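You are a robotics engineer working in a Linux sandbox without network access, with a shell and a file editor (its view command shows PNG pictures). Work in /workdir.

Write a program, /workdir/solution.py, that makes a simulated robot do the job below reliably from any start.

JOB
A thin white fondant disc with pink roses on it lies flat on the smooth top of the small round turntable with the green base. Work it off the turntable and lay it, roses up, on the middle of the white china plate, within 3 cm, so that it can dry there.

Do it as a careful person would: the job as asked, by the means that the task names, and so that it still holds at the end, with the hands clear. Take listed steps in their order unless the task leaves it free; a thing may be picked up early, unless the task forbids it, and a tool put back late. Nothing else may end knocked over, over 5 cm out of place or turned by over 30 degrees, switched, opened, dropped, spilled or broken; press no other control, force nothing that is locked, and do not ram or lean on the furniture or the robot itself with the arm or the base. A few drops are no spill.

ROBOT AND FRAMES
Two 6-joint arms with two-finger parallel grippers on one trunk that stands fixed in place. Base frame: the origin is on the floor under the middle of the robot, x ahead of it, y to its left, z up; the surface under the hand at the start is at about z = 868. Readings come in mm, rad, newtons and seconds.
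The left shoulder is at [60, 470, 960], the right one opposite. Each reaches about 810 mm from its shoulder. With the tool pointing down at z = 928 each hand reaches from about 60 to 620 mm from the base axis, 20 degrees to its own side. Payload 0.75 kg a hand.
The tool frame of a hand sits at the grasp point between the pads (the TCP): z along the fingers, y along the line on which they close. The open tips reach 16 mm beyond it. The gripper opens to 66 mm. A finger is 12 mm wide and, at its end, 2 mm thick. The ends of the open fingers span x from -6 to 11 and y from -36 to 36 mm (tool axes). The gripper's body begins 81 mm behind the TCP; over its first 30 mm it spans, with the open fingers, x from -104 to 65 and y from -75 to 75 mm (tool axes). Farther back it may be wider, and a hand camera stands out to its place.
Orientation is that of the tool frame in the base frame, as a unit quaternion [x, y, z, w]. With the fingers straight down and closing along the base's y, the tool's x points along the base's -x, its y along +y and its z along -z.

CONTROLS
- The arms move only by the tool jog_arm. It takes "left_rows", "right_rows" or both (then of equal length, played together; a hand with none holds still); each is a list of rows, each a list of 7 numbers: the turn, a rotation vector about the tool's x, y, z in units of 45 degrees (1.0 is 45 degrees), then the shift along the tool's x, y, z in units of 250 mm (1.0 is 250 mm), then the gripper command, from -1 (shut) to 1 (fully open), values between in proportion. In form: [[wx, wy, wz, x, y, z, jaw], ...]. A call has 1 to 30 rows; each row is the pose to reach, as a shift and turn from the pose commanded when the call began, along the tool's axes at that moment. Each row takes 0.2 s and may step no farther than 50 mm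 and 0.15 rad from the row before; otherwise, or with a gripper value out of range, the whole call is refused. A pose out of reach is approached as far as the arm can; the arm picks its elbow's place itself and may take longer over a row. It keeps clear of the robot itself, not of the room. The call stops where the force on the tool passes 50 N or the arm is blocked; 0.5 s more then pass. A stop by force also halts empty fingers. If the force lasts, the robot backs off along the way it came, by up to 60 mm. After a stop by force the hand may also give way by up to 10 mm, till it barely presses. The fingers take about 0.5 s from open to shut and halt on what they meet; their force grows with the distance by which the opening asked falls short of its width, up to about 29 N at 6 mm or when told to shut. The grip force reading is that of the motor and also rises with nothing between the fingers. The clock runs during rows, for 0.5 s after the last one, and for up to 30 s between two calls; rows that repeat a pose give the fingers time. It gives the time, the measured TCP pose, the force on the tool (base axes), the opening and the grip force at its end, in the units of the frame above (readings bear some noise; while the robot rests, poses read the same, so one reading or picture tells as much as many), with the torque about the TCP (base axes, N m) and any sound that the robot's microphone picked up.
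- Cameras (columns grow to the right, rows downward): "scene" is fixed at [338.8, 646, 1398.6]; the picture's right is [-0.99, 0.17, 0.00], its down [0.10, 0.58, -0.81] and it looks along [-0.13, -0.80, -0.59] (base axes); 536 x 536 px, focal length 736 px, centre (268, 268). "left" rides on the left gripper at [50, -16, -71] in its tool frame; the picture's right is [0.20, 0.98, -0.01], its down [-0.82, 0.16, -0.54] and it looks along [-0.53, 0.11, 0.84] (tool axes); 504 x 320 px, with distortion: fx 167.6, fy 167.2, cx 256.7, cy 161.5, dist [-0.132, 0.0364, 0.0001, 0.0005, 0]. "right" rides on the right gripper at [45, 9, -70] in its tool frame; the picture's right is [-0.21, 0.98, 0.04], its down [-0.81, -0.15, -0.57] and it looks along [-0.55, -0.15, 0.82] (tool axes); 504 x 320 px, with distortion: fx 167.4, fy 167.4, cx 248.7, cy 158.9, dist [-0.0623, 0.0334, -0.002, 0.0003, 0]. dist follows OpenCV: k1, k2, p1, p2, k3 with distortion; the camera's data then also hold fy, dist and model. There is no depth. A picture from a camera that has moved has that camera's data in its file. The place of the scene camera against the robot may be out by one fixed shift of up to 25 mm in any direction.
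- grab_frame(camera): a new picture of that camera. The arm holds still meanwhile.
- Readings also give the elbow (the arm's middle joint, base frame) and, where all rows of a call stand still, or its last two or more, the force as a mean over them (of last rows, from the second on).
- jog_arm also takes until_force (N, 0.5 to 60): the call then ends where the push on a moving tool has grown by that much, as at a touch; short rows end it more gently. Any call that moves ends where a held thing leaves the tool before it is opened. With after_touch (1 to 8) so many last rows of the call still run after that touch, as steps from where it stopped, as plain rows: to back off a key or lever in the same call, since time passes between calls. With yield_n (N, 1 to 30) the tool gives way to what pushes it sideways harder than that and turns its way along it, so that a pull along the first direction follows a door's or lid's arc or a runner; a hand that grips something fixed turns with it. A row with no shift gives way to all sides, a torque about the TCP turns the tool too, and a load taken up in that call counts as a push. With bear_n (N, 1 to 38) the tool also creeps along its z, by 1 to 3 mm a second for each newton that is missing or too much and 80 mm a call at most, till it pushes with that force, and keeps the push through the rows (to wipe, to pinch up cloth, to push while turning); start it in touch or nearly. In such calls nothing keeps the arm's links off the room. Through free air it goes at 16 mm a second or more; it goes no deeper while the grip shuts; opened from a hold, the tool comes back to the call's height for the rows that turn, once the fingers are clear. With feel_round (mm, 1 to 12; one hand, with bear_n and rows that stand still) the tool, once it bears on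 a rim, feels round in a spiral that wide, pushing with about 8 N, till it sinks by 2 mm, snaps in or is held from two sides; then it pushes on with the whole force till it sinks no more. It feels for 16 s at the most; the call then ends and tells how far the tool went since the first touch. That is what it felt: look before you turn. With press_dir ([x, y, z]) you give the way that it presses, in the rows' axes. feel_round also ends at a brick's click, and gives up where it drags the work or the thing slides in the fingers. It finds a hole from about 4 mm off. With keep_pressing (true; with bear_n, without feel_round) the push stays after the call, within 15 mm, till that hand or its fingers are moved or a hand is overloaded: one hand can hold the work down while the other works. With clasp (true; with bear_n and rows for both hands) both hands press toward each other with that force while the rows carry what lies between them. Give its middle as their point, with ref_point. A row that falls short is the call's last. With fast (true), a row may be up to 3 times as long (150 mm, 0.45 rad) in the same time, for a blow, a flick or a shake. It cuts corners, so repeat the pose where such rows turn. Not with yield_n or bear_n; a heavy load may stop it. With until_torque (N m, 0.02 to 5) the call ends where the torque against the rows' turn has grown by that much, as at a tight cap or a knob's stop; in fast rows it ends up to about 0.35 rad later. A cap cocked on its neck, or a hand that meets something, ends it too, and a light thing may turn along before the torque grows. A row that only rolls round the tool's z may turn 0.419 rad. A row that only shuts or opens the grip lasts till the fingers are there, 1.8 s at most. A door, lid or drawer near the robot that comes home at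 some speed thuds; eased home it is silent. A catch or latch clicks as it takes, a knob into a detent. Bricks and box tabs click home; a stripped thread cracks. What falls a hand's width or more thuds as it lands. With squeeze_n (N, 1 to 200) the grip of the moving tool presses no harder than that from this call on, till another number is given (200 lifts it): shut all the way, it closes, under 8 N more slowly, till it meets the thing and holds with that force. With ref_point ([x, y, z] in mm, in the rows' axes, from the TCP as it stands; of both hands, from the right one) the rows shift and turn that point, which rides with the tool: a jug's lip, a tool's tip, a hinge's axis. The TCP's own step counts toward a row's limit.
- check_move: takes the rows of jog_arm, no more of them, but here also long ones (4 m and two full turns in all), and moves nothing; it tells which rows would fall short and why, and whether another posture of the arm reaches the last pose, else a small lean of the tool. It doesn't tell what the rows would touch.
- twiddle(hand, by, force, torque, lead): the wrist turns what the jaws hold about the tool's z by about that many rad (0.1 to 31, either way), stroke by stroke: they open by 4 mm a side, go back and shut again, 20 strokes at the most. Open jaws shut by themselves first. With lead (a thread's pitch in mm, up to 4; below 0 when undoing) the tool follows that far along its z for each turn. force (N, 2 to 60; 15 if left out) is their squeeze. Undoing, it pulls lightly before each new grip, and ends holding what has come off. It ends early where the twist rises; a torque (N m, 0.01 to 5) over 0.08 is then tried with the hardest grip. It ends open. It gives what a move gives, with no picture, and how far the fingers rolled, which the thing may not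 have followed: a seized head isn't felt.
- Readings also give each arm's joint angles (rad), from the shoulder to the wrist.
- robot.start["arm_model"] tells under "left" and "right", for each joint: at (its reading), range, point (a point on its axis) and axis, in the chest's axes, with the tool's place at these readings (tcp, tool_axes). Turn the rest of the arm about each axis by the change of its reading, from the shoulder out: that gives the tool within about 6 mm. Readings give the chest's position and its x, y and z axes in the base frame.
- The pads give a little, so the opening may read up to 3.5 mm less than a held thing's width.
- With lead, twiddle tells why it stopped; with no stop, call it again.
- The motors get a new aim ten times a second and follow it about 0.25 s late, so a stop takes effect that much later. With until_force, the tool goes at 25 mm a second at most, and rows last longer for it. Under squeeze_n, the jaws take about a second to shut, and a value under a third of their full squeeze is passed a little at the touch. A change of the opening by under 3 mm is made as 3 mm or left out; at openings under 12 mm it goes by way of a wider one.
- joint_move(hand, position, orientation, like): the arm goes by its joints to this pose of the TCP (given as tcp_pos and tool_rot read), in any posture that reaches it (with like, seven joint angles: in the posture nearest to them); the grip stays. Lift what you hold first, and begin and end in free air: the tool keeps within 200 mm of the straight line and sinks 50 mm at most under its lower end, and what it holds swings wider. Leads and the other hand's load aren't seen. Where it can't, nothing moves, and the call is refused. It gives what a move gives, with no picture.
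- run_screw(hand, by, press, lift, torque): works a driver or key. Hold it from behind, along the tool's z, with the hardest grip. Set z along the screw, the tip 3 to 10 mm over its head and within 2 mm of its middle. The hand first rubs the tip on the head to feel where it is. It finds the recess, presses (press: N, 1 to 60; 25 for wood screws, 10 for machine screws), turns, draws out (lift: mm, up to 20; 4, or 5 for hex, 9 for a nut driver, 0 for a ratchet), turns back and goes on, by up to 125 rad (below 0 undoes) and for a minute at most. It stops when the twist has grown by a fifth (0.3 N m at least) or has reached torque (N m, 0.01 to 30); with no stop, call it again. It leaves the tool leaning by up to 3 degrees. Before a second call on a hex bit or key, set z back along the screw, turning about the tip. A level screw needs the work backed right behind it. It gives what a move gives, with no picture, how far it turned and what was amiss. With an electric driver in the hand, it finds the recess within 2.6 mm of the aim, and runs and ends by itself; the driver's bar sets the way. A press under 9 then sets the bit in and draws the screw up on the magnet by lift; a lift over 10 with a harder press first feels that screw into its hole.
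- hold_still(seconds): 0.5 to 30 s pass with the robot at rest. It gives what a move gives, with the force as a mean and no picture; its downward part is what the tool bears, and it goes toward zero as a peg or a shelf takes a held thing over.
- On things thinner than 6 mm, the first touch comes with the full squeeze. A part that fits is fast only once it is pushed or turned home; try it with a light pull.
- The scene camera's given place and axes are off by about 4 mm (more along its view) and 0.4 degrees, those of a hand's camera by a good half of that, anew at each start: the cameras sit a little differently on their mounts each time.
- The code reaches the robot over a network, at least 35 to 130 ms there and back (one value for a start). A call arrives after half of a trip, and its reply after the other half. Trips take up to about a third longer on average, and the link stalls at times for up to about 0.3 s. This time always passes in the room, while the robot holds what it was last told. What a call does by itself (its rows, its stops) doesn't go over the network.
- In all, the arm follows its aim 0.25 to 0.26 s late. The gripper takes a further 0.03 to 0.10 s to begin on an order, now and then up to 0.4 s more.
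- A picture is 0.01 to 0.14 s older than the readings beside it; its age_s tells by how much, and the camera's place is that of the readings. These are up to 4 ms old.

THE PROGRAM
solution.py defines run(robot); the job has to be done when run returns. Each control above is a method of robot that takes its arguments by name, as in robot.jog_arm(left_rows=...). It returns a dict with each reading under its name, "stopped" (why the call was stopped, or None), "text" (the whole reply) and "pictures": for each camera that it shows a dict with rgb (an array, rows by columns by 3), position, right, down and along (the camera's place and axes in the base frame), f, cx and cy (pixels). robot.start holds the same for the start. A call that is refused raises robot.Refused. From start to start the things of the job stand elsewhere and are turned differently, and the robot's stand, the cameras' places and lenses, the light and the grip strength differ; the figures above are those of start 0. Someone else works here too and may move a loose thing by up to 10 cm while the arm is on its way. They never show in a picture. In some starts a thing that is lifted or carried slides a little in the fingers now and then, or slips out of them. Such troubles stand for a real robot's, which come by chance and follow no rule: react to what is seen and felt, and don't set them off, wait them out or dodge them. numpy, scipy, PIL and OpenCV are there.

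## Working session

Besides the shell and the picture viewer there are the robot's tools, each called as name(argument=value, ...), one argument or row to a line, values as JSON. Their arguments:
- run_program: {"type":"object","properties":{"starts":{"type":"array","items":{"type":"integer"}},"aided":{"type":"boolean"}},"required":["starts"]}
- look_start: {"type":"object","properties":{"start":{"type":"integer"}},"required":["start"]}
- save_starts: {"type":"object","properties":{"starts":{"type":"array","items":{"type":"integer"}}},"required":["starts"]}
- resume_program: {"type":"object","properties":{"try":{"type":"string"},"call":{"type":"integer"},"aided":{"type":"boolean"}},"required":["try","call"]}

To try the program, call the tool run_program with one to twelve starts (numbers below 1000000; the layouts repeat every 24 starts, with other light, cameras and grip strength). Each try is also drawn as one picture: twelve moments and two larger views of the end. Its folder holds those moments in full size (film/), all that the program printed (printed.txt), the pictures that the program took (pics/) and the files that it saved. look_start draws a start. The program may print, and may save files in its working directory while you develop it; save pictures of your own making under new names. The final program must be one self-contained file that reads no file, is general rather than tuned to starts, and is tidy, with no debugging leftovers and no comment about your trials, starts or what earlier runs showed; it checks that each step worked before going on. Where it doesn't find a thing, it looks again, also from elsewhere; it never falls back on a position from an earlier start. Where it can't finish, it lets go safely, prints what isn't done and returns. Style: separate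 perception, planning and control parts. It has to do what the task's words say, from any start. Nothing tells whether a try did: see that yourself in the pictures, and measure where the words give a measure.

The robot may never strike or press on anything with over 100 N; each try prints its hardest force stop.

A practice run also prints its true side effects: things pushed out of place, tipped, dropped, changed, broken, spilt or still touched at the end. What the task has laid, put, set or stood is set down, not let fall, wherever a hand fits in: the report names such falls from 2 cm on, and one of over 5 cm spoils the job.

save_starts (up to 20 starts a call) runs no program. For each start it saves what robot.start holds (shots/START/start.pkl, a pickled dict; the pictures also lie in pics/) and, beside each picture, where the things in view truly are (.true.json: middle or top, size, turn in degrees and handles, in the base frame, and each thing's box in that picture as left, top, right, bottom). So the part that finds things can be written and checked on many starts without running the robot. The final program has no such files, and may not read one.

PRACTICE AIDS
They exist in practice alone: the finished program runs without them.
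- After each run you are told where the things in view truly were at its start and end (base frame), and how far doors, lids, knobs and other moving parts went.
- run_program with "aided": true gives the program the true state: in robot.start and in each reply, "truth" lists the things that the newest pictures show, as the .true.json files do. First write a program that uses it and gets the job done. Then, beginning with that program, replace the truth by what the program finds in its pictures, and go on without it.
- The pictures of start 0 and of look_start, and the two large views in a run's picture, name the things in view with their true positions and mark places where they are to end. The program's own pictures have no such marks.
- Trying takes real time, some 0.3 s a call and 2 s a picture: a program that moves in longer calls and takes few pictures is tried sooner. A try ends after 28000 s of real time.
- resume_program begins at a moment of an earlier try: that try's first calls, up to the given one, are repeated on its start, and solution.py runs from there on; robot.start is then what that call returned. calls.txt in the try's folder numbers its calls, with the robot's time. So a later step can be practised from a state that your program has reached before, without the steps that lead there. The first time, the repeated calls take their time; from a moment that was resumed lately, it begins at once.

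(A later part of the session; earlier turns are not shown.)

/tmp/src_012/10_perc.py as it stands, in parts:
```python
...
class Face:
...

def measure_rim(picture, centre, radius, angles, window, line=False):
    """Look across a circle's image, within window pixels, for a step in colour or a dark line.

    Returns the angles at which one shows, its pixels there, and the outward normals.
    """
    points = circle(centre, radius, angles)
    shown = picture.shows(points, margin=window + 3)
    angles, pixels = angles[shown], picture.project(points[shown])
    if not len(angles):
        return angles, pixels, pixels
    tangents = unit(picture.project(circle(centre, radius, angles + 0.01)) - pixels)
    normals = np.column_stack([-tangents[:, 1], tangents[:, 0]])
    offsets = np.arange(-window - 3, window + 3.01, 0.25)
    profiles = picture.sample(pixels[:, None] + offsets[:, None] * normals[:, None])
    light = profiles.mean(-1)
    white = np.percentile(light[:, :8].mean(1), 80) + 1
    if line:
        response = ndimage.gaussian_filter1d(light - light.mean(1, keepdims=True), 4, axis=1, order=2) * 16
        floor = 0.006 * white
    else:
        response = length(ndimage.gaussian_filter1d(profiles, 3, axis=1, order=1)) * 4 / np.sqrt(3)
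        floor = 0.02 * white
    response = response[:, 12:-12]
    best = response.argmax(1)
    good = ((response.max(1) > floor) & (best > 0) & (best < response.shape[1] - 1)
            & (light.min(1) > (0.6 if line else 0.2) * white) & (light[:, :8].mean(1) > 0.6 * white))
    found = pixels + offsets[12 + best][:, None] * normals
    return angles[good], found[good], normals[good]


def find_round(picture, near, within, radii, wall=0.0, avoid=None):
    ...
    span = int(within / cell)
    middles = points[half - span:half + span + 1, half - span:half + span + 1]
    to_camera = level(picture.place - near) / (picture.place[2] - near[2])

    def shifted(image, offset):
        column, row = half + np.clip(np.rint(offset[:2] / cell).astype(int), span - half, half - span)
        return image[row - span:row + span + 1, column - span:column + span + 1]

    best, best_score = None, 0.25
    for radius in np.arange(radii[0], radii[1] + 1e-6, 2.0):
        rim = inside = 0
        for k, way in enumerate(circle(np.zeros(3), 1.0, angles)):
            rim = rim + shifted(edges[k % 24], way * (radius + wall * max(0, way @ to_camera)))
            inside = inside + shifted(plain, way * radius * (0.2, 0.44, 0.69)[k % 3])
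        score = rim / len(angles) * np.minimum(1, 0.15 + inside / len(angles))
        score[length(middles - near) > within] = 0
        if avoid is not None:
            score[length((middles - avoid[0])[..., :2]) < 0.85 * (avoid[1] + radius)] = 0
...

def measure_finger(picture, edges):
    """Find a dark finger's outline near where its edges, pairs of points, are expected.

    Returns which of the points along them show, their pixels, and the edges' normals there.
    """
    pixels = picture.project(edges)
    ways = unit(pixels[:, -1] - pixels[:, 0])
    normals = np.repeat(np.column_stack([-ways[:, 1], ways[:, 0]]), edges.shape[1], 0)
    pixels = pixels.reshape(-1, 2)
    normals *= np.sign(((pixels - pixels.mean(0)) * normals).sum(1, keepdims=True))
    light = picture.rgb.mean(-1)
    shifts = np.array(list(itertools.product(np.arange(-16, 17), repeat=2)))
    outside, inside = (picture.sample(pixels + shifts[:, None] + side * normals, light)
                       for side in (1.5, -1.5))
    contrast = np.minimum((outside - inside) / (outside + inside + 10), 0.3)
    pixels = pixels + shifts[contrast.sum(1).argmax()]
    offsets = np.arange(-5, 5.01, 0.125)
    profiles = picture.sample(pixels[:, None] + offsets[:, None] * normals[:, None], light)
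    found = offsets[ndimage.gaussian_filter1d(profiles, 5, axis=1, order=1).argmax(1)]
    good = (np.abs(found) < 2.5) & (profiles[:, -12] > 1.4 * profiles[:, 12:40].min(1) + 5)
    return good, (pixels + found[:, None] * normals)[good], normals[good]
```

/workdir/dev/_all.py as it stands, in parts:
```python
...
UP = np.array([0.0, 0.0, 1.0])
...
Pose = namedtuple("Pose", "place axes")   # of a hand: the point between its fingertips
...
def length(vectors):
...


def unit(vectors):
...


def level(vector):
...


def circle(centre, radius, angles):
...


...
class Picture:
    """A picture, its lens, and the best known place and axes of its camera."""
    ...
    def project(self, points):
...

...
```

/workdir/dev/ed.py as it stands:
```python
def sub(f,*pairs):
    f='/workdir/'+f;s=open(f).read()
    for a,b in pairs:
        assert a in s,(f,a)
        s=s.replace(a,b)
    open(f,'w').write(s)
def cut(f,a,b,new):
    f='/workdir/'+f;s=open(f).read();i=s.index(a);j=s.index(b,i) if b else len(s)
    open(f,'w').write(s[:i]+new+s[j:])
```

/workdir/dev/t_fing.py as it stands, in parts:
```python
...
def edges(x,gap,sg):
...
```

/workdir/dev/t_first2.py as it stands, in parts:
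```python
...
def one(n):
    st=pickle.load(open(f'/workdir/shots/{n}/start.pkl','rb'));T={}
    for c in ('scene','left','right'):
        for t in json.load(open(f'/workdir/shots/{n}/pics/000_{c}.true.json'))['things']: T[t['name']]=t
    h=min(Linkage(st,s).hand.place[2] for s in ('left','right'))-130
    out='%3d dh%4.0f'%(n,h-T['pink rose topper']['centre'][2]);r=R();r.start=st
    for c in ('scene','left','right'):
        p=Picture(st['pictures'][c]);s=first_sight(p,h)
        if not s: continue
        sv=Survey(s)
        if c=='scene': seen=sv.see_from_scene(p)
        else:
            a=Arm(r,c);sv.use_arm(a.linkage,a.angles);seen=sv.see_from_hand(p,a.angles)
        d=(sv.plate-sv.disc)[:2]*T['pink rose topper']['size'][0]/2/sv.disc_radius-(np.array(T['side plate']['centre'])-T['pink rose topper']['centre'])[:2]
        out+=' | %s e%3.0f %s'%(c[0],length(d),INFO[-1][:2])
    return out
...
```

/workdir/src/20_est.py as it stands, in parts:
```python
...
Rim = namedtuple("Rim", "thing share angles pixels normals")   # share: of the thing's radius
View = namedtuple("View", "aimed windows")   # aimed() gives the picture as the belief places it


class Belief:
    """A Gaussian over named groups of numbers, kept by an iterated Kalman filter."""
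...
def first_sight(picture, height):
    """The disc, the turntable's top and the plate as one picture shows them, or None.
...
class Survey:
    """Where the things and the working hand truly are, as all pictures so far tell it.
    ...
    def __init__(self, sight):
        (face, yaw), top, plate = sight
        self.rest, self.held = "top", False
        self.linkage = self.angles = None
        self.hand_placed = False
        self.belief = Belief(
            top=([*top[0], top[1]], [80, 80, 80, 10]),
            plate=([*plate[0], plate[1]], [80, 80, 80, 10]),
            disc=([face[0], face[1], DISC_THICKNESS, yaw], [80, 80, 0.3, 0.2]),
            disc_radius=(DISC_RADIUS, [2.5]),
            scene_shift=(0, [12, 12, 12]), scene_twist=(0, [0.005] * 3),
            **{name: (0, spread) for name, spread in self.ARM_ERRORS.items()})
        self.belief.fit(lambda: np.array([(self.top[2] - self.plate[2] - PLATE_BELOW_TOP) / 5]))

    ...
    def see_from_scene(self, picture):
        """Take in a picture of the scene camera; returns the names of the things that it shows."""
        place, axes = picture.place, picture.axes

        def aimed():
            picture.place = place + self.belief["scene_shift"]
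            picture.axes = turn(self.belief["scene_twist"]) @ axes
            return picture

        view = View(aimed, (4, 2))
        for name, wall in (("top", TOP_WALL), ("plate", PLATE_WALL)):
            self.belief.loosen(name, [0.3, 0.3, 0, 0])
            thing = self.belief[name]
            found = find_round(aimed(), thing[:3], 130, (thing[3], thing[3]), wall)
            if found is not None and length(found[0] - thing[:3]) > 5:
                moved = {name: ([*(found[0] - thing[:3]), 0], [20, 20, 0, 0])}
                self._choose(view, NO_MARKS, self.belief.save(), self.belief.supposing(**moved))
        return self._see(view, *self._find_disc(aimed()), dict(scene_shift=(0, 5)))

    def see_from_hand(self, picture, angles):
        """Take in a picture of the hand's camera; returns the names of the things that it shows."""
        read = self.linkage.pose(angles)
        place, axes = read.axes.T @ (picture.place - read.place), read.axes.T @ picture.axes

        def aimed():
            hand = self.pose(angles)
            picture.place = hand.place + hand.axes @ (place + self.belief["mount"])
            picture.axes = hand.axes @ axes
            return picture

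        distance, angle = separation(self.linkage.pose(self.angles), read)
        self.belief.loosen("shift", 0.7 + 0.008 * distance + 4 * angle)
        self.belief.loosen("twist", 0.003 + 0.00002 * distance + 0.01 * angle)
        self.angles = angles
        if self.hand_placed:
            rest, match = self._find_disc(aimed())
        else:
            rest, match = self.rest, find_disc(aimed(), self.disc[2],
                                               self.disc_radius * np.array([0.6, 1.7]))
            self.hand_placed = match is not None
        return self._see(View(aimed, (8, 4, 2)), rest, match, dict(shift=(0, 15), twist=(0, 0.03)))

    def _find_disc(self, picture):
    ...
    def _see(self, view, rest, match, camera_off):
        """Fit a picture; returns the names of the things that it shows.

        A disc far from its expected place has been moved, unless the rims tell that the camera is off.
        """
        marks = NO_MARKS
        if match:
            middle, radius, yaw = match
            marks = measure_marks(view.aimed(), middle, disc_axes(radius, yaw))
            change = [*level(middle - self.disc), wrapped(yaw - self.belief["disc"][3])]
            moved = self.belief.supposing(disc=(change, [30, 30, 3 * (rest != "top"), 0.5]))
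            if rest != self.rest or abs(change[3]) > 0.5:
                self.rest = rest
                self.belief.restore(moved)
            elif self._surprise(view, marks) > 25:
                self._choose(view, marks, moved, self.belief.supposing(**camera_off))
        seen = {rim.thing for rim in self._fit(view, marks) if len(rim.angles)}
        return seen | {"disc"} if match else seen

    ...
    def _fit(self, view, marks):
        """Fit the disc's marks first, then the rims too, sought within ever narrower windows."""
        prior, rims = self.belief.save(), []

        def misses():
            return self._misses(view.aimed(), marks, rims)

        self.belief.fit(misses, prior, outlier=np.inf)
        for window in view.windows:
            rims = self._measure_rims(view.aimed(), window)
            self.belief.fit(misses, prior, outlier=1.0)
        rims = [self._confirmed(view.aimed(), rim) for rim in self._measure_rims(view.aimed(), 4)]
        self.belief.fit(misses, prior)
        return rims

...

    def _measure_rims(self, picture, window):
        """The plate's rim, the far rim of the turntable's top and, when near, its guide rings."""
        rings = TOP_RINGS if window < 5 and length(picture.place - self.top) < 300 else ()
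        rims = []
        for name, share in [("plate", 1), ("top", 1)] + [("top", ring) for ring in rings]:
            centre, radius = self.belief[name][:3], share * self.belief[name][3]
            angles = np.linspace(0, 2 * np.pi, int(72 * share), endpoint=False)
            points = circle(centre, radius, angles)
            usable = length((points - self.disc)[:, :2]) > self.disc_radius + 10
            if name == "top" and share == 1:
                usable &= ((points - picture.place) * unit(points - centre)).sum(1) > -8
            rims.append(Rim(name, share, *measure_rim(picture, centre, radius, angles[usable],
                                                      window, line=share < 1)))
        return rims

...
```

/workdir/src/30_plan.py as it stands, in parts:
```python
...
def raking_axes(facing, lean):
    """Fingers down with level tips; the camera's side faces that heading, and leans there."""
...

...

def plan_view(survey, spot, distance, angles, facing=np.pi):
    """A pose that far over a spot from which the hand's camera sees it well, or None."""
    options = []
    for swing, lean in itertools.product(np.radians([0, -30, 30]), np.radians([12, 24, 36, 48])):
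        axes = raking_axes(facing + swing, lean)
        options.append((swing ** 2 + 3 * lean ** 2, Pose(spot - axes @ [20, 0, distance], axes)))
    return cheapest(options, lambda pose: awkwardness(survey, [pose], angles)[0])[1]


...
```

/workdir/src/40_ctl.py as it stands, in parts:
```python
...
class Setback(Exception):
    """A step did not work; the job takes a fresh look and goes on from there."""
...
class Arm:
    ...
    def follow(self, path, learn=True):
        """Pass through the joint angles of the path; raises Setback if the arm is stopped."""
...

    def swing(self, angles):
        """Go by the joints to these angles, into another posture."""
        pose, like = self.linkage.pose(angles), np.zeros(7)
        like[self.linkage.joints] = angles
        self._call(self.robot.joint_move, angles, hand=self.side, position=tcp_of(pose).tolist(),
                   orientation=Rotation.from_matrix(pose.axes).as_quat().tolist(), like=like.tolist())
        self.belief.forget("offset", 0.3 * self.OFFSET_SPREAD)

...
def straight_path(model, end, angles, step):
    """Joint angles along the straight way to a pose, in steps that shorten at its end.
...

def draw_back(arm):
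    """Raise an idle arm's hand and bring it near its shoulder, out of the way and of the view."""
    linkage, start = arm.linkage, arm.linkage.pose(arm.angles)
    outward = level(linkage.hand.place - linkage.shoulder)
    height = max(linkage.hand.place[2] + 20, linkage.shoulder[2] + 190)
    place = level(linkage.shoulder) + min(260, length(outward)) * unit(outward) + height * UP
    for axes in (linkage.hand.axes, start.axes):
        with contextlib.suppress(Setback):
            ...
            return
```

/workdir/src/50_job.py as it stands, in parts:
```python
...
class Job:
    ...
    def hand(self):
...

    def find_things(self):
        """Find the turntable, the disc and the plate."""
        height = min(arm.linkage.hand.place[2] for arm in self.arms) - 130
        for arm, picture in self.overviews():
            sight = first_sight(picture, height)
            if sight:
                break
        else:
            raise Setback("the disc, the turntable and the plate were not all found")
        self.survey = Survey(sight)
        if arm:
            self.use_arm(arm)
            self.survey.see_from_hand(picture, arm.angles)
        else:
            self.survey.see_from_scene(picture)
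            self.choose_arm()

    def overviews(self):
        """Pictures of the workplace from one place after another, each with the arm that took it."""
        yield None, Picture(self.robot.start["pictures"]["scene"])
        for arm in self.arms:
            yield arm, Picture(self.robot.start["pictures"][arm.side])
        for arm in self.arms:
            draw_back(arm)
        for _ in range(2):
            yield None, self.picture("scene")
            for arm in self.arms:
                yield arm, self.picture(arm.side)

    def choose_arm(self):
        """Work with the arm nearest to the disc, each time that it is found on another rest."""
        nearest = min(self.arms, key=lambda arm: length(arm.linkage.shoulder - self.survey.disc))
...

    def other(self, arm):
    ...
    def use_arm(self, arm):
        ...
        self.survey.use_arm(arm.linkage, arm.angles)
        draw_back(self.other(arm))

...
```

View /workdir/dev/v.png

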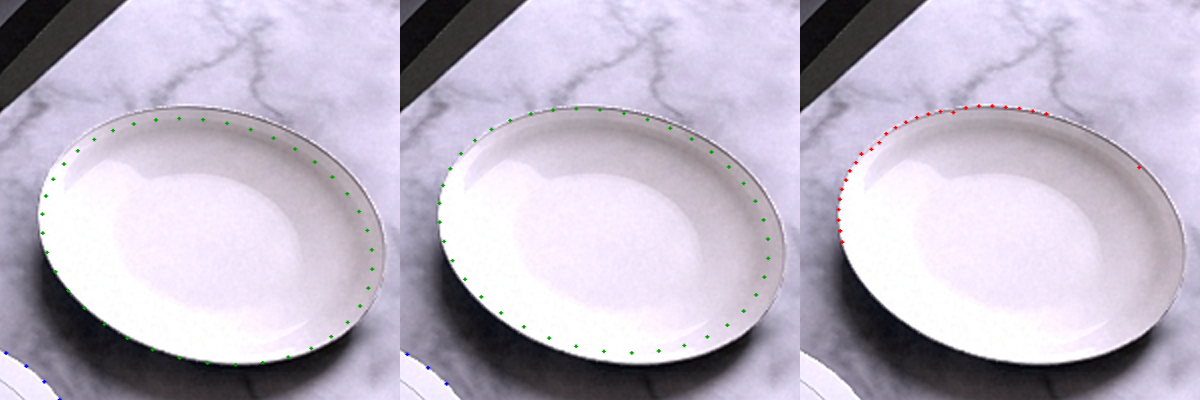

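```bash
cd /workdir/dev && cp -r ../src /tmp/src_017 && python3 - <<'E'
from ed import *
cut('src/10_perc.py','    best, best_score = None, 0.25\n','def measure_finger','''    sizes = np.arange(radii[0], radii[1] + 1e-6, 2.0)
    rim, inside = np.zeros((2, len(sizes), *middles.shape[:2]), np.float32)
    for size, radius in enumerate(sizes):
        for k, way in enumerate(circle(np.zeros(3), 1.0, angles)):
            rim[size] += shifted(edges[k % 24], way * (radius + wall * max(0, way @ to_camera)))
            inside[size] += shifted(plain, way * radius * (0.2, 0.44, 0.69)[k % 3])
    score = rim / len(angles) * np.minimum(1, 0.15 + inside / len(angles))
    score[:, length(middles - near) > within] = 0
    if avoid is not None:
        score[length((middles - avoid[0])[..., :2]) < 0.85 * (avoid[1] + sizes[:, None, None])] = 0
    if score.max() < 0.25:
        return None
    rough = middles[np.unravel_index(score.argmax(), score.shape)[1:]]
    rim[:, length(middles - rough) > 8] = 0
    size, row, column = np.unravel_index(rim.argmax(), rim.shape)
    return middles[row, column], sizes[size]


''')
sub('src/10_perc.py',('''def measure_rim(picture, centre, radius, angles, window, line=False):
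    """Look across a circle's image, within window pixels, for a step in colour or a dark line.

''','''def measure_rim(picture, centre, radius, angles, window, darkest, line=False):
    """Look across a circle's image, within window pixels, for a step in colour or a dark line.

    Places with anything darker than that share of the white are left out.
'''),('''(light.min(1) > (0.6 if line else 0.2) * white)''','''(light.min(1) > darkest * white)'''))
sub('src/20_est.py',('''View = namedtuple("View", "aimed windows")   # aimed() gives the picture as the belief places it
''','''# aimed() gives the picture as the belief places it; the rest tells how its rims are sought
View = namedtuple("View", "aimed windows darkest")
'''),('View(aimed, (4, 2))','View(aimed, (4, 2), 0.03)'),
('''        return self._see(View(aimed, (8, 4, 2)), rest, match, dict(shift=(0, 15), twist=(0, 0.03)))
''','''        view = View(aimed, (8, 4, 2), 0.2)
        return self._see(view, rest, match, dict(shift=(0, 15), twist=(0, 0.03)))
'''),
('rims = self._measure_rims(view.aimed(), window)','rims = self._measure_rims(view, window)'),
('in self._measure_rims(view.aimed(), 4)]','in self._measure_rims(view, 4)]'),
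('''    def _measure_rims(self, picture, window):
        """The plate's rim, the far rim of the turntable's top and, when near, its guide rings."""
''','''    def _measure_rims(self, view, window):
        """The plate's rim, the far rim of the turntable's top and, when near, its guide rings."""
        picture = view.aimed()
'''),
('''            rims.append(Rim(name, share, *measure_rim(picture, centre, radius, angles[usable],
                                                      window, line=share < 1)))
''','''            found = measure_rim(picture, centre, radius, angles[usable], window,
                                darkest=0.6 if share < 1 else view.darkest, line=share < 1)
            rims.append(Rim(name, share, *found))
'''))
E
sed -i "s/out+=' | %s e%3.0f %s'%(c\[0\],length(d),INFO\[-1\]\[:2\])/out+=' | %s e%3.0f R%3.0f %s'%(c[0],length(d),sv.plate_radius*T['pink rose topper']['size'][0]\/2\/sv.disc_radius-np.mean(T['side plate']['size'][:2])\/2,INFO[-1][:2])/" t_first2.py; OMP_NUM_THREADS=1 python3 t_first2.py 0 | cut -c1-4,11-
```

```text
  0  | s e  6 R  1 [71, 37] | l e 14 R  4 [52, 33]
  1  | s e  3 R -0 [57, 41] | r e  7 R -2 [17, 48]
  2  | s e  2 R -0 [64, 29] | r e 16 R -1 [14, 21]
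  3  | s e  5 R  1 [65, 41] | l e  8 R  4 [54, 35] | r e 11 R  2 [40, 55]
  4  | s e  1 R  1 [70, 40] | r e  5 R  0 [24, 36]
  5  | s e  2 R  1 [54, 39]
  6  | s e  3 R -1 [65, 44]
  7  | s e  1 R -1 [48, 39]
  8  | s e  3 R  1 [61, 40]
  9  | s e  4 R  1 [60, 38] | l e 16 R  5 [50, 0] | r e 11 R-11 [8, 59]
 10  | s e  2 R  0 [72, 29] | l e  5 R -1 [34, 41]
 11  | s e  4 R  1 [68, 36] | r e 16 R  5 [13, 32]
 12  | s e  5 R  1 [61, 40] | l e  2 R  3 [57, 21] | r e  4 R  1 [51, 45]
 13  | s e  5 R  0 [69, 39] | l e  4 R -1 [59, 31]
 14  | s e  4 R -2 [57, 42]
 15  | s e  1 R  1 [46, 29] | l e  9 R -2 [61, 25] | r e  9 R -0 [52, 45]
 16  | s e  4 R  1 [72, 39]
 17  | s e  4 R -1 [68, 41] | r e 15 R -5 [15, 0]
 18  | s e  1 R  0 [53, 37]
 19  | s e  2 R  0 [66, 41] | l e 13 R  2 [54, 22] | r e  4 R  0 [26, 46]
 20  | s e  3 R -0 [59, 39] | l e  7 R -1 [50, 18] | r e 11 R -1 [61, 46]
 21  | s e  2 R  0 [58, 36] | r e  8 R -9 [0, 46]
 22  | s e  2 R -0 [72, 20] | l e  3 R  1 [61, 25] | r e  2 R -1 [37, 37]
 23  | s e  3 R -1 [68, 40] | r e  9 R -3 [30, 28]
200  | s e  3 R  1 [67, 40]
201  | s e  4 R  0 [69, 40] | r e  8 R-12 [0, 60]
202  | s e  1 R  1 [66, 37] | l e122 R -2 [0, 27]
203  | s e  7 R -0 [63, 30]
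204  | s e  3 R  2 [71, 40] | l e  5 R  4 [61, 44] | r e  3 R  0 [23, 46]
205  | s e  3 R -0 [51, 40] | l e  5 R  1 [60, 41] | r e  3 R -1 [44, 39]
206  | s e  2 R  1 [59, 33]
207  | s e  1 R -0 [61, 40] | r e 10 R -1 [44, 45]
208  | s e  1 R  1 [60, 38] | r e  1 R -2 [13, 41]
209  | s e  2 R -0 [68, 32]
210  | s e  1 R -0 [44, 40]
211  | s e  2 R  1 [70, 41] | r e  6 R -1 [8, 45]
212  | s e  2 R  0 [72, 40] | l e  5 R -1 [64, 32] | r e 10 R  1 [56, 50]
213  | s e  2 R  1 [67, 41] | r e 17 R -4 [0, 55]
214  | s e  1 R -0 [64, 41] | l e  4 R  2 [48, 26]
215  | s e  3 R -1 [55, 40]
216  | s e  3 R  1 [51, 33] | r e375 R -9 [0, 40]
217  | s e  1 R  0 [55, 39] | r e  6 R -1 [14, 45]
218  | s e  0 R -0 [51, 27]
219  | s e  7 R  2 [63, 39] | l e  8 R  4 [64, 42] | r e 11 R  2 [29, 41]
220  | s e  1 R  1 [68, 45] | r e 35 R-11 [0, 47]
221  | s e  3 R -1 [66, 38]
222  | s e  2 R -0 [44, 38]
223  | s e  3 R  0 [63, 39] | r e 21 R -0 [36, 44]
224  | s e  3 R -0 [72, 33] | l e162 R -3 [19, 34]
225  | s e  3 R  2 [72, 39]
226  | s e  2 R  1 [72, 36] | l e142 R-11 [0, 30]
227  | s e  4 R  1 [62, 36] | r e  7 R  3 [35, 28]
228  | s e  5 R  2 [58, 38] | l e  6 R  3 [65, 44] | r e  4 R  1 [34, 46]
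229  | s e  3 R  1 [65, 40] | l e  5 R  1 [55, 23] | r e  3 R  1 [34, 42]
230  | s e  1 R  0 [60, 35]
231  | s e  1 R  1 [52, 30] | r e  8 R -7 [0, 39]
232  | s e  2 R  0 [62, 39]
233  | s e  4 R  1 [72, 38]
234  | s e  2 R -0 [68, 42]
235  | s e  1 R  0 [49, 40] | l e 13 R  2 [48, 0] | r e 22 R-16 [17, 40]
236  | s e  3 R  1 [68, 39] | l e  9 R  1 [61, 43] | r e  8 R -9 [14, 57]
237  | s e  5 R  3 [66, 38]
238  | s e  2 R  1 [57, 39]
239  | s e  3 R -1 [71, 40] | r e 14 R-13 [24, 45]
```

```bash
cd /workdir/dev && python3 - <<'E'
from ed import *
sub('src/20_est.py',('''        self.hand_placed = False
        self.belief = Belief(''','''        self.hand_placed = False
        self.support = {}   # how many points of each thing's rims the last picture bore out
        self.belief = Belief('''),
('''        seen = {rim.thing for rim in self._fit(view, marks) if len(rim.angles)}
''','''        rims = self._fit(view, marks)
        self.support = {name: sum(len(rim.angles) for rim in rims if rim.thing == name)
                        for name in ("top", "plate")}
        seen = {name for name, count in self.support.items() if count}
'''))
cut('src/50_job.py','    def find_things(self):','    def choose_arm','''    def find_things(self):
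        """Find the disc, the turntable and the plate in a picture that bears out their rims."""
        height = min(arm.linkage.hand.place[2] for arm in self.arms) - 130
        for arm, picture in self.overviews():
            sight = first_sight(picture, height)
            if sight is None:
                continue
            self.arm, self.survey = arm, Survey(sight)
            if arm:
                self.survey.use_arm(arm.linkage, arm.angles)
                self.survey.see_from_hand(picture, arm.angles)
            else:
                self.survey.see_from_scene(picture)
            if self.survey.support["top"] and self.survey.support["plate"] >= 24:
                self.choose_arm()
                return
        raise Setback("the disc, the turntable and the plate were not all found")

    def overviews(self):
        """Pictures of the workplace from one place after another, each with the arm that took it."""
        yield None, Picture(self.robot.start["pictures"]["scene"])
        for arm in self.arms:
            draw_back(arm)
        for arm in 2 * self.arms:
            yield None, self.picture("scene")
            for pose in overview_poses(arm.linkage):
                if arm.try_to_reach(pose):
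                    yield arm, self.picture(arm.side)
            draw_back(arm)

''')
cut('src/40_ctl.py','def draw_back(arm):',None,'')
s=open('/workdir/src/40_ctl.py').read().rstrip('\n')+'\n\n\n';open('/workdir/src/40_ctl.py','w').write(s)
sub('src/40_ctl.py',('''    def swing(self, angles):''','''    def try_to_reach(self, pose):
        """Go straight to a pose, as read, in free air; tells whether the arm got there."""
        with contextlib.suppress(Setback):
            self.follow(straight_path(self.linkage, pose, self.angles, 30))
            return True
        return False

    def draw_back(self):
        """Take the hand out of the way and of the view."""
        pose = idle_pose(self.linkage)
        if not self.try_to_reach(pose):
            self.try_to_reach(pose._replace(axes=self.linkage.pose(self.angles).axes))

    def swing(self, angles):'''))
sub('src/50_job.py',('draw_back(arm)','arm.draw_back()'),('draw_back(self.other(arm))','self.other(arm).draw_back()'))
sub('src/30_plan.py',('''def plan_view(survey''','''def idle_pose(linkage):
    """A pose higher than the one in which the hand started, and near its shoulder."""
    outward = level(linkage.hand.place - linkage.shoulder)
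    height = max(linkage.hand.place[2] + 20, linkage.shoulder[2] + 190)
    place = level(linkage.shoulder) + min(260, length(outward)) * unit(outward) + height * UP
    return Pose(place, linkage.hand.axes)


def overview_poses(linkage):
    """High poses across an arm's side of the workplace, with its camera looking ahead and down."""
    x, y, z = linkage.shoulder[0] + 250, linkage.shoulder[1], idle_pose(linkage).place[2]
    return [Pose(np.array([x, share * y, z]), raking_axes(np.pi, lean))
            for share, lean in ((0.15, 0.3), (0.15, 0.6), (0.6, 0.5), (1.05, 0.5))]


def plan_view(survey'''))
E
cat > /tmp/extra.py <<'E'

# experiments: the scene camera cannot see the turntable
_P0 = Picture.__init__
HIDE = {}
def _pi(s, data):
    _P0(s, data)
    if s.size[0] == s.size[1]:
        if 'p' not in HIDE:
            HIDE['p'] = None
            x = first_sight(s, HIDE['h']); HIDE['p'] = s.project(circle(x[1][0], x[1][1] * 1.25, np.linspace(0, 6.28, 20))).astype(np.int32)
        s.rgb = np.ascontiguousarray(s.rgb); cv2.fillPoly(s.rgb, [HIDE['p']], (40, 120, 60))
Picture.__init__ = _pi
_ft0 = Job.find_things
def _ft(s):
    HIDE['h'] = min(arm.linkage.hand.place[2] for arm in s.arms) - 130
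    _ft0(s); print('Set: found at call', len(s.robot.log), s.survey.support, s.survey.top, s.survey.plate)
Job.find_things = _ft
E
./build.sh dev "$(cat /tmp/extra.py)"
```

```text
(no output)
```

run_program(
  starts=[3,8,14,18,23],
  aided=true,
)

```text
start 3: the program ran to its end; ended at 498 s after 375 calls; force stops 0; side effects: none; picture: runs/020_start3/film.png
truly, at the start (base frame, mm): pink rose topper middle [374.0, -92.0, 811.0], turned -38.0 degrees; side plate middle [334.0, 138.0, 775.0], turned -3.0 degrees; turntable plate middle [383.0, -69.0, 804.0], turned to -0.0 degrees (shut 0.0, open 360.0); icing turntable middle [383.0, -69.0, 783.0], turned -94.0 degrees; green liner brush middle [565.0, -190.0, 770.0], turned 179.0 degrees; orange wash brush middle [567.0, -233.0, 770.0], turned 175.0 degrees; part-painted topper middle [571.0, 167.0, 768.0], turned -124.0 degrees; pink dusting brush middle [570.0, -276.0, 770.0], turned 171.0 degrees; gold dust pan middle [696.0, -34.0, 773.0], turned -41.0 degrees; paint palette middle [655.0, 233.0, 773.0], turned -109.0 degrees; cupcake middle [514.0, -450.0, 795.0]
truly, at the end (base frame, mm): pink rose topper middle [340.0, -111.0, 811.0], turned -42.0 degrees; side plate middle [334.0, 138.0, 775.0], turned -3.0 degrees; turntable plate middle [383.0, -69.0, 804.0], turned to -3.8 degrees (shut 0.0, open 360.0); icing turntable middle [383.0, -69.0, 783.0], turned -94.0 degrees; green liner brush middle [565.0, -190.0, 770.0], turned 179.0 degrees; orange wash brush middle [567.0, -233.0, 770.0], turned 175.0 degrees; pink dusting brush middle [570.0, -276.0, 770.0], turned 171.0 degrees; cupcake middle [514.0, -450.0, 795.0]; purple paintbrush middle [609.0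, 49.0, 770.0], turned -60.0 degrees; cupcake middle [513.0, -535.0, 795.0]; cupcake middle [603.0, -453.0, 795.0]; cake board middle [558.0, -495.0, 768.0], turned -91.0 degrees
truly, parts that move: turntable plate turns from 0 (shut) to 360 (open) degrees: -0 at the start, -3.8 to 3.9 on the way, -3.8 at the end
is not where it was expected
Setback: the disc is not where it was expected
Setback: the right arm stopped: short of its aim
Setback: the disc is not where it was expected
Setback: the right arm stopped: short of its aim
Setback: the disc is not where it was expected
Setback: the right arm stopped: short of its aim
Setback: the disc is not where it was expected
Setback: the disc is not where it was expected
Setback: the disc is not where it was expected
Setback: the right arm stopped: short of its aim
Setback: the disc is not where it was expected
Setback: the disc is not where it was expected
Setback: the right arm stopped: short of its aim
Not done: the right arm stopped: short of its aim

start 8: the program ran to its end; ended at 802 s after 580 calls; force stops 16, the hardest at 78 N; side effects: dish soap tipped; palette was pushed out of place; turntable was pushed out of place; dish soap was pushed out of place; picture: runs/020_start8/film.png
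truly, at the start (base frame, mm): pink rose topper middle [429.0, 368.0, 1016.0], turned -71.0 degrees; side plate middle [456.0, 674.0, 972.0], turned -73.0 degrees
truly, at the end (base frame, mm): pink rose topper middle [382.0, 338.0, 963.0], turned -81.0 degrees; side plate middle [456.0, 675.0, 972.0], turned -76.0 degrees; turntable plate middle [472.0, 551.0, 1026.0], turned to 42.5 degrees (shut 0.0, open 360.0); icing turntable middle [471.0, 559.0, 1000.0], turned -23.0 degrees; green liner brush middle [663.0, 238.0, 965.0], turned -174.0 degrees; orange wash brush middle [671.0, 191.0, 965.0], turned -178.0 degrees; pink dusting brush middle [680.0, 143.0, 965.0], turned 178.0 degrees; gold dust pan middle [748.0, 385.0, 968.0], turned -104.0 degrees
truly, parts that move: turntable plate turns from 0 (shut) to 360 (open) degrees: 0 at the start, -2.1 to 42.5 on the way, 42.5 at the end
t hand): the force on the tool passed its limit at 50 N (the readings are from after the stop); the commanded pose is now the measured one
   !! call 578 stopped in row 5 (left hand): the force on the tool passed its limit at 50 N (the readings are from after the stop); the commanded pose is now the measured one {}
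Setback: the left arm stopped: stopped in row 5 (left hand): the force on the tool passed its limit at 50 N (the readings are from after the stop); the commanded pose is now the measured one
Not done: the left arm stopped: stopped in row 5 (left hand): the force on the tool passed its limit at 50 N (the readings are from after the stop); the commanded pose is now the measured one

start 14: the program ran to its end; ended at 148 s after 149 calls; force stops 0; side effects: none; picture: runs/020_start14/film.png
truly, at the start (base frame, mm): pink rose topper middle [463.0, -385.0, 1012.0], turned 142.0 degrees; side plate middle [427.0, -170.0, 966.0], turned 167.0 degrees; turntable plate middle [470.0, -386.0, 1004.0], turned to 0.0 degrees (shut 0.0, open 360.0); icing turntable middle [470.0, -386.0, 976.0], turned -96.0 degrees; washing-up liquid middle [429.0, -596.0, 1081.0], turned 12.0 degrees
truly, at the end (base frame, mm): pink rose topper middle [427.0, -171.0, 964.0], turned 155.0 degrees; side plate middle [427.0, -170.0, 966.0], turned 167.0 degrees; turntable plate middle [470.0, -386.0, 1004.0], turned to -2.2 degrees (shut 0.0, open 360.0); icing turntable middle [470.0, -386.0, 976.0], turned -96.0 degrees; part-painted topper middle [713.0, -152.0, 958.0], turned -93.0 degrees; purple paintbrush middle [724.0, -266.0, 959.0], turned -63.0 degrees; bag of flour middle [678.0, -415.0, 1065.0], turned 85.0 degrees; plain topper middle [786.0, -222.0, 958.0], turned -118.0 degrees; washing-up liquid middle [429.0, -596.0, 1081.0], turned 12.0 degrees; green liner brush middle [664.0, -529.0, 959.0], turned 177.0 degrees; paint palette middle [823.0, -64.0, 963.0], turned -96.0 degrees; orange wash brush middle [665.0, -576.0, 959.0], turned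 173.0 degrees
truly, parts that move: turntable plate turns from 0 (shut) to 360 (open) degrees: 0 at the start, -2.2 to 1.2 on the way, -2.2 at the end
Set: found at call 14 {'top': 41, 'plate': 67} [ 460.  -362.5 1012.8] [ 418.6 -161.4  983.8]
The disc lies on the middle of the plate.

start 18: the program ran to its end; ended at 111 s after 94 calls; force stops 0; side effects: none; picture: runs/020_start18/film.png
truly, at the start (base frame, mm): pink rose topper middle [417.0, -168.0, 1033.0], turned -90.0 degrees; side plate middle [475.0, 121.0, 985.0], turned -63.0 degrees; turntable plate middle [434.0, -149.0, 1024.0], turned to -0.0 degrees (shut 0.0, open 360.0); icing turntable middle [434.0, -149.0, 995.0], turned -95.0 degrees; green liner brush middle [639.0, -292.0, 977.0], turned 178.0 degrees; orange wash brush middle [640.0, -341.0, 977.0], turned 174.0 degrees; washing-up liquid middle [621.0, 313.0, 1100.0], turned -42.0 degrees; pink dusting brush middle [642.0, -390.0, 977.0], turned 170.0 degrees; part-painted topper middle [670.0, 110.0, 976.0], turned -77.0 degrees; purple paintbrush middle [694.0, -18.0, 977.0], turned -62.0 degrees
truly, at the end (base frame, mm): pink rose topper middle [481.0, 125.0, 983.0], turned -60.0 degrees; side plate middle [475.0, 121.0, 985.0], turned -63.0 degrees; turntable plate middle [434.0, -149.0, 1024.0], turned to -5.6 degrees (shut 0.0, open 360.0); icing turntable middle [434.0, -149.0, 995.0], turned -95.0 degrees; part-painted topper middle [670.0, 110.0, 976.0], turned -77.0 degrees; purple paintbrush middle [694.0, -18.0, 977.0], turned -62.0 degrees; washing-up liquid middle [621.0, 313.0, 1100.0], turned -42.0 degrees; plain topper middle [755.0, 4.0, 976.0], turned -94.0 degrees; paint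 palette middle [799.0, 211.0, 982.0], turned -112.0 degrees; green liner brush middle [639.0, -292.0, 977.0], turned 178.0 degrees; gold dust pan middle [819.0, -117.0, 980.0], turned -97.0 degrees; pink lid middle [862.0, 0.0, 1011.0], turned -69.0 degrees; gel colour pot middle [862.0, 0.0, 994.0], turned -69.0 degrees
truly, parts that move: turntable plate turns from 0 (shut) to 360 (open) degrees: -0 at the start, -5.6 to 0.1 on the way, -5.6 at the end
Set: found at call 7 {'top': 28, 'plate': 60} [ 424.1 -124.5 1043.3] [ 453.3  117.4 1014.2]
The disc lies on the middle of the plate.

start 23: the program ran to its end; ended at 142 s after 122 calls; force stops 0; side effects: none; picture: runs/020_start23/film.png
truly, at the start (base frame, mm): pink rose topper middle [543.0, -288.0, 942.0], turned -109.0 degrees; side plate middle [494.0, 65.0, 895.0], turned 89.0 degrees; turntable plate middle [548.0, -265.0, 934.0], turned to 0.0 degrees (shut 0.0, open 360.0); icing turntable middle [548.0, -265.0, 906.0], turned -84.0 degrees; washing-up liquid middle [598.0, -466.0, 1000.0], turned -117.0 degrees
truly, at the end (base frame, mm): pink rose topper middle [492.0, 60.0, 894.0], turned -92.0 degrees; side plate middle [494.0, 65.0, 895.0], turned 89.0 degrees; turntable plate middle [548.0, -265.0, 934.0], turned to 1.8 degrees (shut 0.0, open 360.0); icing turntable middle [548.0, -265.0, 906.0], turned -84.0 degrees; part-painted topper middle [751.0, 11.0, 887.0], turned -84.0 degrees; purple paintbrush middle [775.0, -93.0, 889.0], turned -51.0 degrees; plain topper middle [830.0, -25.0, 887.0], turned -50.0 degrees; paint palette middle [823.0, 149.0, 893.0], turned -89.0 degrees; fondant lump middle [691.0, 363.0, 897.0]
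truly, parts that move: turntable plate turns from 0 (shut) to 360 (open) degrees: 0 at the start, 0 to 1.8 on the way, 1.8 at the end
Set: found at call 9 {'top': 39, 'plate': 63} [ 511.3 -244.4  957.4] [464.2  57.1 928.7]
The disc lies on the middle of the plate.
```

```bash
cd /workdir && head -24 runs/020_start8/out.txt | cut -c1-210; echo; head -60 runs/020_start3/out.txt | cut -c1-190 | grep -v ' move '
```

```text
Set: found at call 11 {'top': 21, 'plate': 26} [ 424.3  337.  1032. ] [ 451.2  631.9 1003.4]
 12 look find_disc      d   top d [-24.2 -18.5] oh-31.7 tip133.1 corr [-37.5 -41.7  19.1] | (0 0 0) (0 25 0) (0 25 0) (61 25 0) (61 25 0) | m3 (0 0 0) TRUE d[-15.  19.   8.] tilt 0 top[444.0, 349.0] spin 0.0
 13 move k_around/reach [-25.4 -18.5 106.4] err [-0.5  1.7 -0.1] gap 65.9
 15 look r>/look_around d   top d [-29.2 -23.6] oh-25.1 tip110.8 corr [  1.5 -12.1   5.8] | (61 38 0) | m9 (0 0 0) TRUE d[-15.  19.   8.] tilt 0 top[444.0, 349.0] spin 0.0
 16 move k_around/reach [-20.1 -23.6  57.5] err [ 0.8  0.  -1.1] gap 65.9
 18 look r>/look_around d   top d [-32.2 -27.3] oh-20.1 tip52.9 corr [ 0.1 -4.1 -2.5] | (61 38 0) | m8 (0 0 0) TRUE d[-15.  19.   8.] tilt 0 top[444.0, 349.0] spin 0.0
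    plan_grasp {'raked': False} (1.27, (28, 27, 1, 1))
    plan_raking {} (array([-9.4, -2.8, -2.1]), array([ 2. ,  0.6, -9.8]))
 19 grip 32.55977077099395 -> 33.0 0.0
 20 move ke/feel_ground [ 11.5 -14.5  25. ] err [0.5 1.  1.7] gap 33.0
 22 look l_ground/watch d   top d [-33.2 -28.4] oh-18.6 tip24.1 corr [ 0.7 -1.5 -1.6] | (61 35 0) | m6 (0 0 0) TRUE d[-15.  19.   8.] tilt 0 top[444.0, 349.0] spin 0.0
 23 move ke/feel_ground [ 11.7 -16.3   9. ] err [-0.7 -0.   0.1] gap 33.0
 25 look l_ground/watch d   top d [-34.  -29.2] oh-17.5 tip7.5 corr [-0.2 -1.  -0.6] | (61 38 0) | m7 (0 0 0) TRUE d[-15.  19.   8.] tilt 0 top[444.0, 349.0] spin 0.0
 28 look l_ground/watch d   top d [-34.2 -29.2] oh-17.3 tip0.6 corr [-1.  -0.   0.1] | (61 38 0) | m7 (0 0 0) TRUE d[-15.  19.   8.] tilt 0 top[444.0, 349.0] spin -0.7
 31 look l_ground/watch d   top d [-34.6 -29.4] oh-17.0 tip0.2 corr [-0.8 -0.4 -0.3] | (61 38 0) | m7 (0 0 0) TRUE d[-14.  20.   8.] tilt 0 top[444.0, 349.0] spin -2.1
 32 move l_ground/shift [  9.  -18.2  21.1] err [-0.   0.3 -0.9] gap 33.0
 33 move ng_to_rim/rake [  9.9 -16.7  23. ] err [-0.6  0.6 -1. ] gap 33.0
 35 look rake/watch     d   top d [-34.9 -29.7] oh-16.6 tip20.7 corr [ 0.3  0.8 -0.2] | (61 35 0) | m6 (0 0 0) TRUE d[-15.  20.   8.] tilt 0 top[444.0, 349.0] spin -1.4
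 36 move ng_to_rim/rake [  9.9 -16.6  10. ] err [-1.1  0.9  0.9] gap 33.0
 38 look rake/watch     d   top d [-35.  -29.7] oh-16.4 tip10.0 corr [-0.3 -0.1  0.1] | (61 37 0) | m7 (0 0 0) TRUE d[-15.  20.   8.] tilt 0 top[444.0, 349.0] spin -1.4
 39 move ng_to_rim/rake [  9.7 -16.6   2.7] err [0.5 0.7 0.2] gap 33.0
 41 look rake/watch     d   top d [-35.2 -30. ] oh-16.1 tip1.5 corr [ 0.1  0.1 -0.4] | (61 38 0) | m6 (0 0 0) TRUE d[-15.  20.   8.] tilt 0 top[444.0, 349.0] spin -1.4
 42 move rake/stroke    [ -1.2 -19.6   2.7] err [-0.1  2.  -1.1] gap 33.0
 44 look stroke/watch   d   top d [-37.9 -30.2] oh-13.9 tip0.6 corr [-0.1  0.   0.1] | (61 36 0) | m7 (0 0 0) TRUE d[-18.  19.   8.] tilt 0 top[444.0, 349.0] spin 1.0

Set: found at call 7 {'top': 38, 'plate': 33} [382.8 -66.9 804.6] [343.2 133.9 775.6]
  8 look find_disc      pt  top d [-10. -24.] oh-15.1 tip344.2 corr [-0.1 -8.7 -1.9] | (0 0 0) (29 0 0) (29 0 0) | (42 16 0) TRUE d[ -9. -23.   7.] tilt 0 top[383.0, -69.0] spin -0.0
 11 look r>/look_around dt  top d [-10.7 -23. ] oh-15.6 tip162.8 corr [ 0.9  7.1 -1.4] | (0 0 0) | m5 (0 68 54) TRUE d[ -9. -23.   7.] tilt 0 top[383.0, -69.0] spin -0.0
 14 look r>/look_around dt  top d [-10.9 -22.9] oh-15.9 tip105.3 corr [-0.1  1.   0.8] | (21 12 0) | m8 (0 70 72) TRUE d[ -9. -23.   7.] tilt 0 top[383.0, -69.0] spin -0.0
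 17 look r>/look_around dt  top d [-11. -23.] oh-15.8 tip57.2 corr [ 0.3 -0.2 -0.3] | (0 11 0) (0 15 0) (0 11 0) | m10 (0 62 66) TRUE d[ -9. -23.   7.] tilt 0 top[383.0, -69.0] spin -0.0
    plan_grasp {'raked': False} (3.61, (42, 27, 1, -1))
    plan_raking {} (array([-8.7, -4.5, -2.1]), array([ 1.8,  1. , -9.8]))
 18 grip 28.803762432587348 -> 28.9 0.1
 21 look l_ground/watch dpt top d [-11.  -23.1] oh-15.8 tip22.9 corr [ 0.4 -0.8  0. ] | (0 15 0) (0 17 0) (0 15 0) | m10 (13 42 58) TRUE d[ -9. -23.   7.] tilt 0 top[383.0, -69.0] spin -0.0
 24 look l_ground/watch dpt top d [-10.9 -23.1] oh-15.8 tip7.6 corr [ 0.2 -0.1  0. ] | (0 15 0) | m10 (8 29 39) TRUE d[ -9. -23.   7.] tilt 0 top[383.0, -69.0] spin -0.0
 27 look l_ground/watch dpt top d [ -9.6 -23.7] oh-15.8 tip1.3 corr [ 0.   0.1 -0. ] | (0 15 0) (27 15 0) (27 15 0) | m10 (8 25 35) (8 23 35) (8 25 35) TRUE d[ -8. -23.   7.] tilt 0 top[383.
 30 look l_ground/watch dpt top d [ -9.2 -23.9] oh-15.8 tip1.1 corr [ 0.   0.1 -0. ] | (29 15 0) (20 15 0) (29 15 0) | m10 (8 25 33) TRUE d[ -7. -24.   7.] tilt 0 top[383.0, -69.0] spin 3.9
 34 look rake/watch     dpt top d [ -9.2 -23.6] oh-15.6 tip23.5 corr [-0.2 -0.2 -0.3] | (23 14 0) (23 19 0) (23 14 0) | m10 (12 42 59) TRUE d[ -7. -24.   7.] tilt 0 top[383.0, -69.0] spin 3.
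 37 look rake/watch     dpt top d [ -9.1 -23.6] oh-15.7 tip8.0 corr [ 0.  -0.1  0.1] | (29 14 0) | m10 (9 29 40) TRUE d[ -7. -24.   7.] tilt 0 top[383.0, -69.0] spin 3.9
 40 look rake/watch     dpt top d [ -9.1 -23.6] oh-15.7 tip1.1 corr [0.  0.  0.2] | (29 14 0) | m10 (9 22 36) TRUE d[ -7. -24.   7.] tilt 0 top[383.0, -69.0] spin 3.9
 43 look stroke/watch   dpt top d [ -9.9 -23.4] oh-15.5 tip3.6 corr [-0.   0.3 -0.1] | (29 15 0) | m10 (7 29 35) TRUE d[ -8. -24.   7.] tilt 0 top[383.0, -69.0] spin 2.6
 46 look stroke/watch   dpt top d [-21.7 -27.5] oh-6.0 tip2.1 corr [-0.1  0.2  0.1] | (31 16 0) | m10 (7 23 45) TRUE d[-20. -28.   7.] tilt 0 top[383.0, -69.0] spin -0.5
 49 look stroke/watch   dpt top d [-32.7 -34.2] oh6.3 tip1.1 corr [ 0.   0.3 -0.1] | (32 13 0) | m10 (8 24 41) TRUE d[-31. -35.   7.] tilt 0 top[383.0, -69.0] spin -1.6
 52 look stroke/watch   dpt top d [-41.7 -38.2] oh15.6 tip1.5 corr [0.3 0.3 0. ] | (31 17 0) | m10 (8 25 27) TRUE d[-40. -40.   7.] tilt 0 top[383.0, -69.0] spin -3.3
 55 look stroke/watch   dpt top d [-45.3 -39.8] oh19.3 tip2.2 corr [0.  0.1 0.2] | (33 16 0) | m10 (9 25 39) TRUE d[-43. -42.   7.] tilt 0 top[383.0, -69.0] spin -3.8
 59 look take/watch     dpt top d [-45. -40.] oh19.2 tip60.1 corr [-0.1  0.9  0.2] | (24 19 0) (0 18 0) (24 19 0) | m10 (16 45 66) TRUE d[-43. -42.   7.] tilt 0 top[383.0, -69.0] spin -3.8
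    plan_grasp {'raked': True} (1.75, (42, 27, -1, 1))
 61 grip 34.0 -> 33.8 0.0
 63 look take           dpt top d [-45.1 -40.1] oh19.3 tip82.5 corr [ 3.2 -3.5  2.5] | (32 19 0) (32 0 0) (31 19 0) | m7 (17 32 20) TRUE d[-43. -42.   7.] tilt 0 top[383.0, -69.0] spin -3.8
 66 look take           dt  top d [-44.9 -40.3] oh19.4 tip29.3 corr [-0.4 -0.4 -1.2] | (31 21 0) (32 13 0) (31 21 0) | m4 (0 30 10) TRUE d[-43. -42.   7.] tilt 0 top[383.0, -69.0] spin -3.8
 69 look take           pt  top d [-45.2 -40.2] oh19.5 tip-10.3 corr [-0.2  0.1 -1.2] | (32 22 0) (31 0 0) (34 22 0) | (17 26 0) TRUE d[-43. -42.   7.] tilt 0 top[383.0, -69.0] spin -3.8
Setback: the disc is not where it was expected
 73 look find_disc      dpt top d [-45.3 -40.1] oh19.5 tip4.3 corr [-0.9 -0.2  0.6] | (34 22 0) (34 0 0) (34 22 0) | m4 (27 27 0) TRUE d[-43. -42.   7.] tilt 0 top[383.0, -69.0] spin -3.8
Setback: the right arm stopped: short of its aim
 78 look find_disc      dt  top d [-45.4 -40.2] oh19.6 tip53.1 corr [-0.2  0.4  0.9] | (33 22 0) (34 0 0) (33 22 0) | m5 (0 29 0) TRUE d[-43. -42.   7.] tilt 0 top[383.0, -69.0] spin -3.8
 82 look r>/look_around dpt top d [-45.1 -40.1] oh19.4 tip103.6 corr [-2.5  1.2 -3.4] | (33 24 0) (32 0 0) (32 24 0) | m8 (7 38 58) TRUE d[-43. -42.   7.] tilt 0 top[383.0, -69.0] spin -3.8
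 85 look r>/look_around dt  top d [-45.  -40.2] oh19.4 tip57.5 corr [ 1.2 -0.5  0.4] | (32 23 0) | m10 (0 38 55) TRUE d[-43. -42.   7.] tilt 0 top[383.0, -69.0] spin -3.8
    plan_grasp {'raked': True} (1.34, (42, 27, -1, 1))
 87 look take/watch     dt  top d [-45.1 -40.2] oh19.4 tip57.3 corr [ 0.  -0.2 -0.1] | (33 26 0) | m10 (0 38 55) TRUE d[-43. -42.   7.] tilt 0 top[383.0, -69.0] spin -3.8
    plan_grasp {'raked': True} (1.28, (42, 27, -1, 1))
 90 grip 34.0 -> 33.8 0.1
 92 look take           dt  top d [-45.2 -40.4] oh19.7 tip82.6 corr [ 2.8 -0.8  3.7] | (34 29 0) (34 0 0) (34 29 0) | m7 (0 31 23) TRUE d[-43. -42.   7.] tilt 0 top[383.0, -69.0] spin -3.8
```

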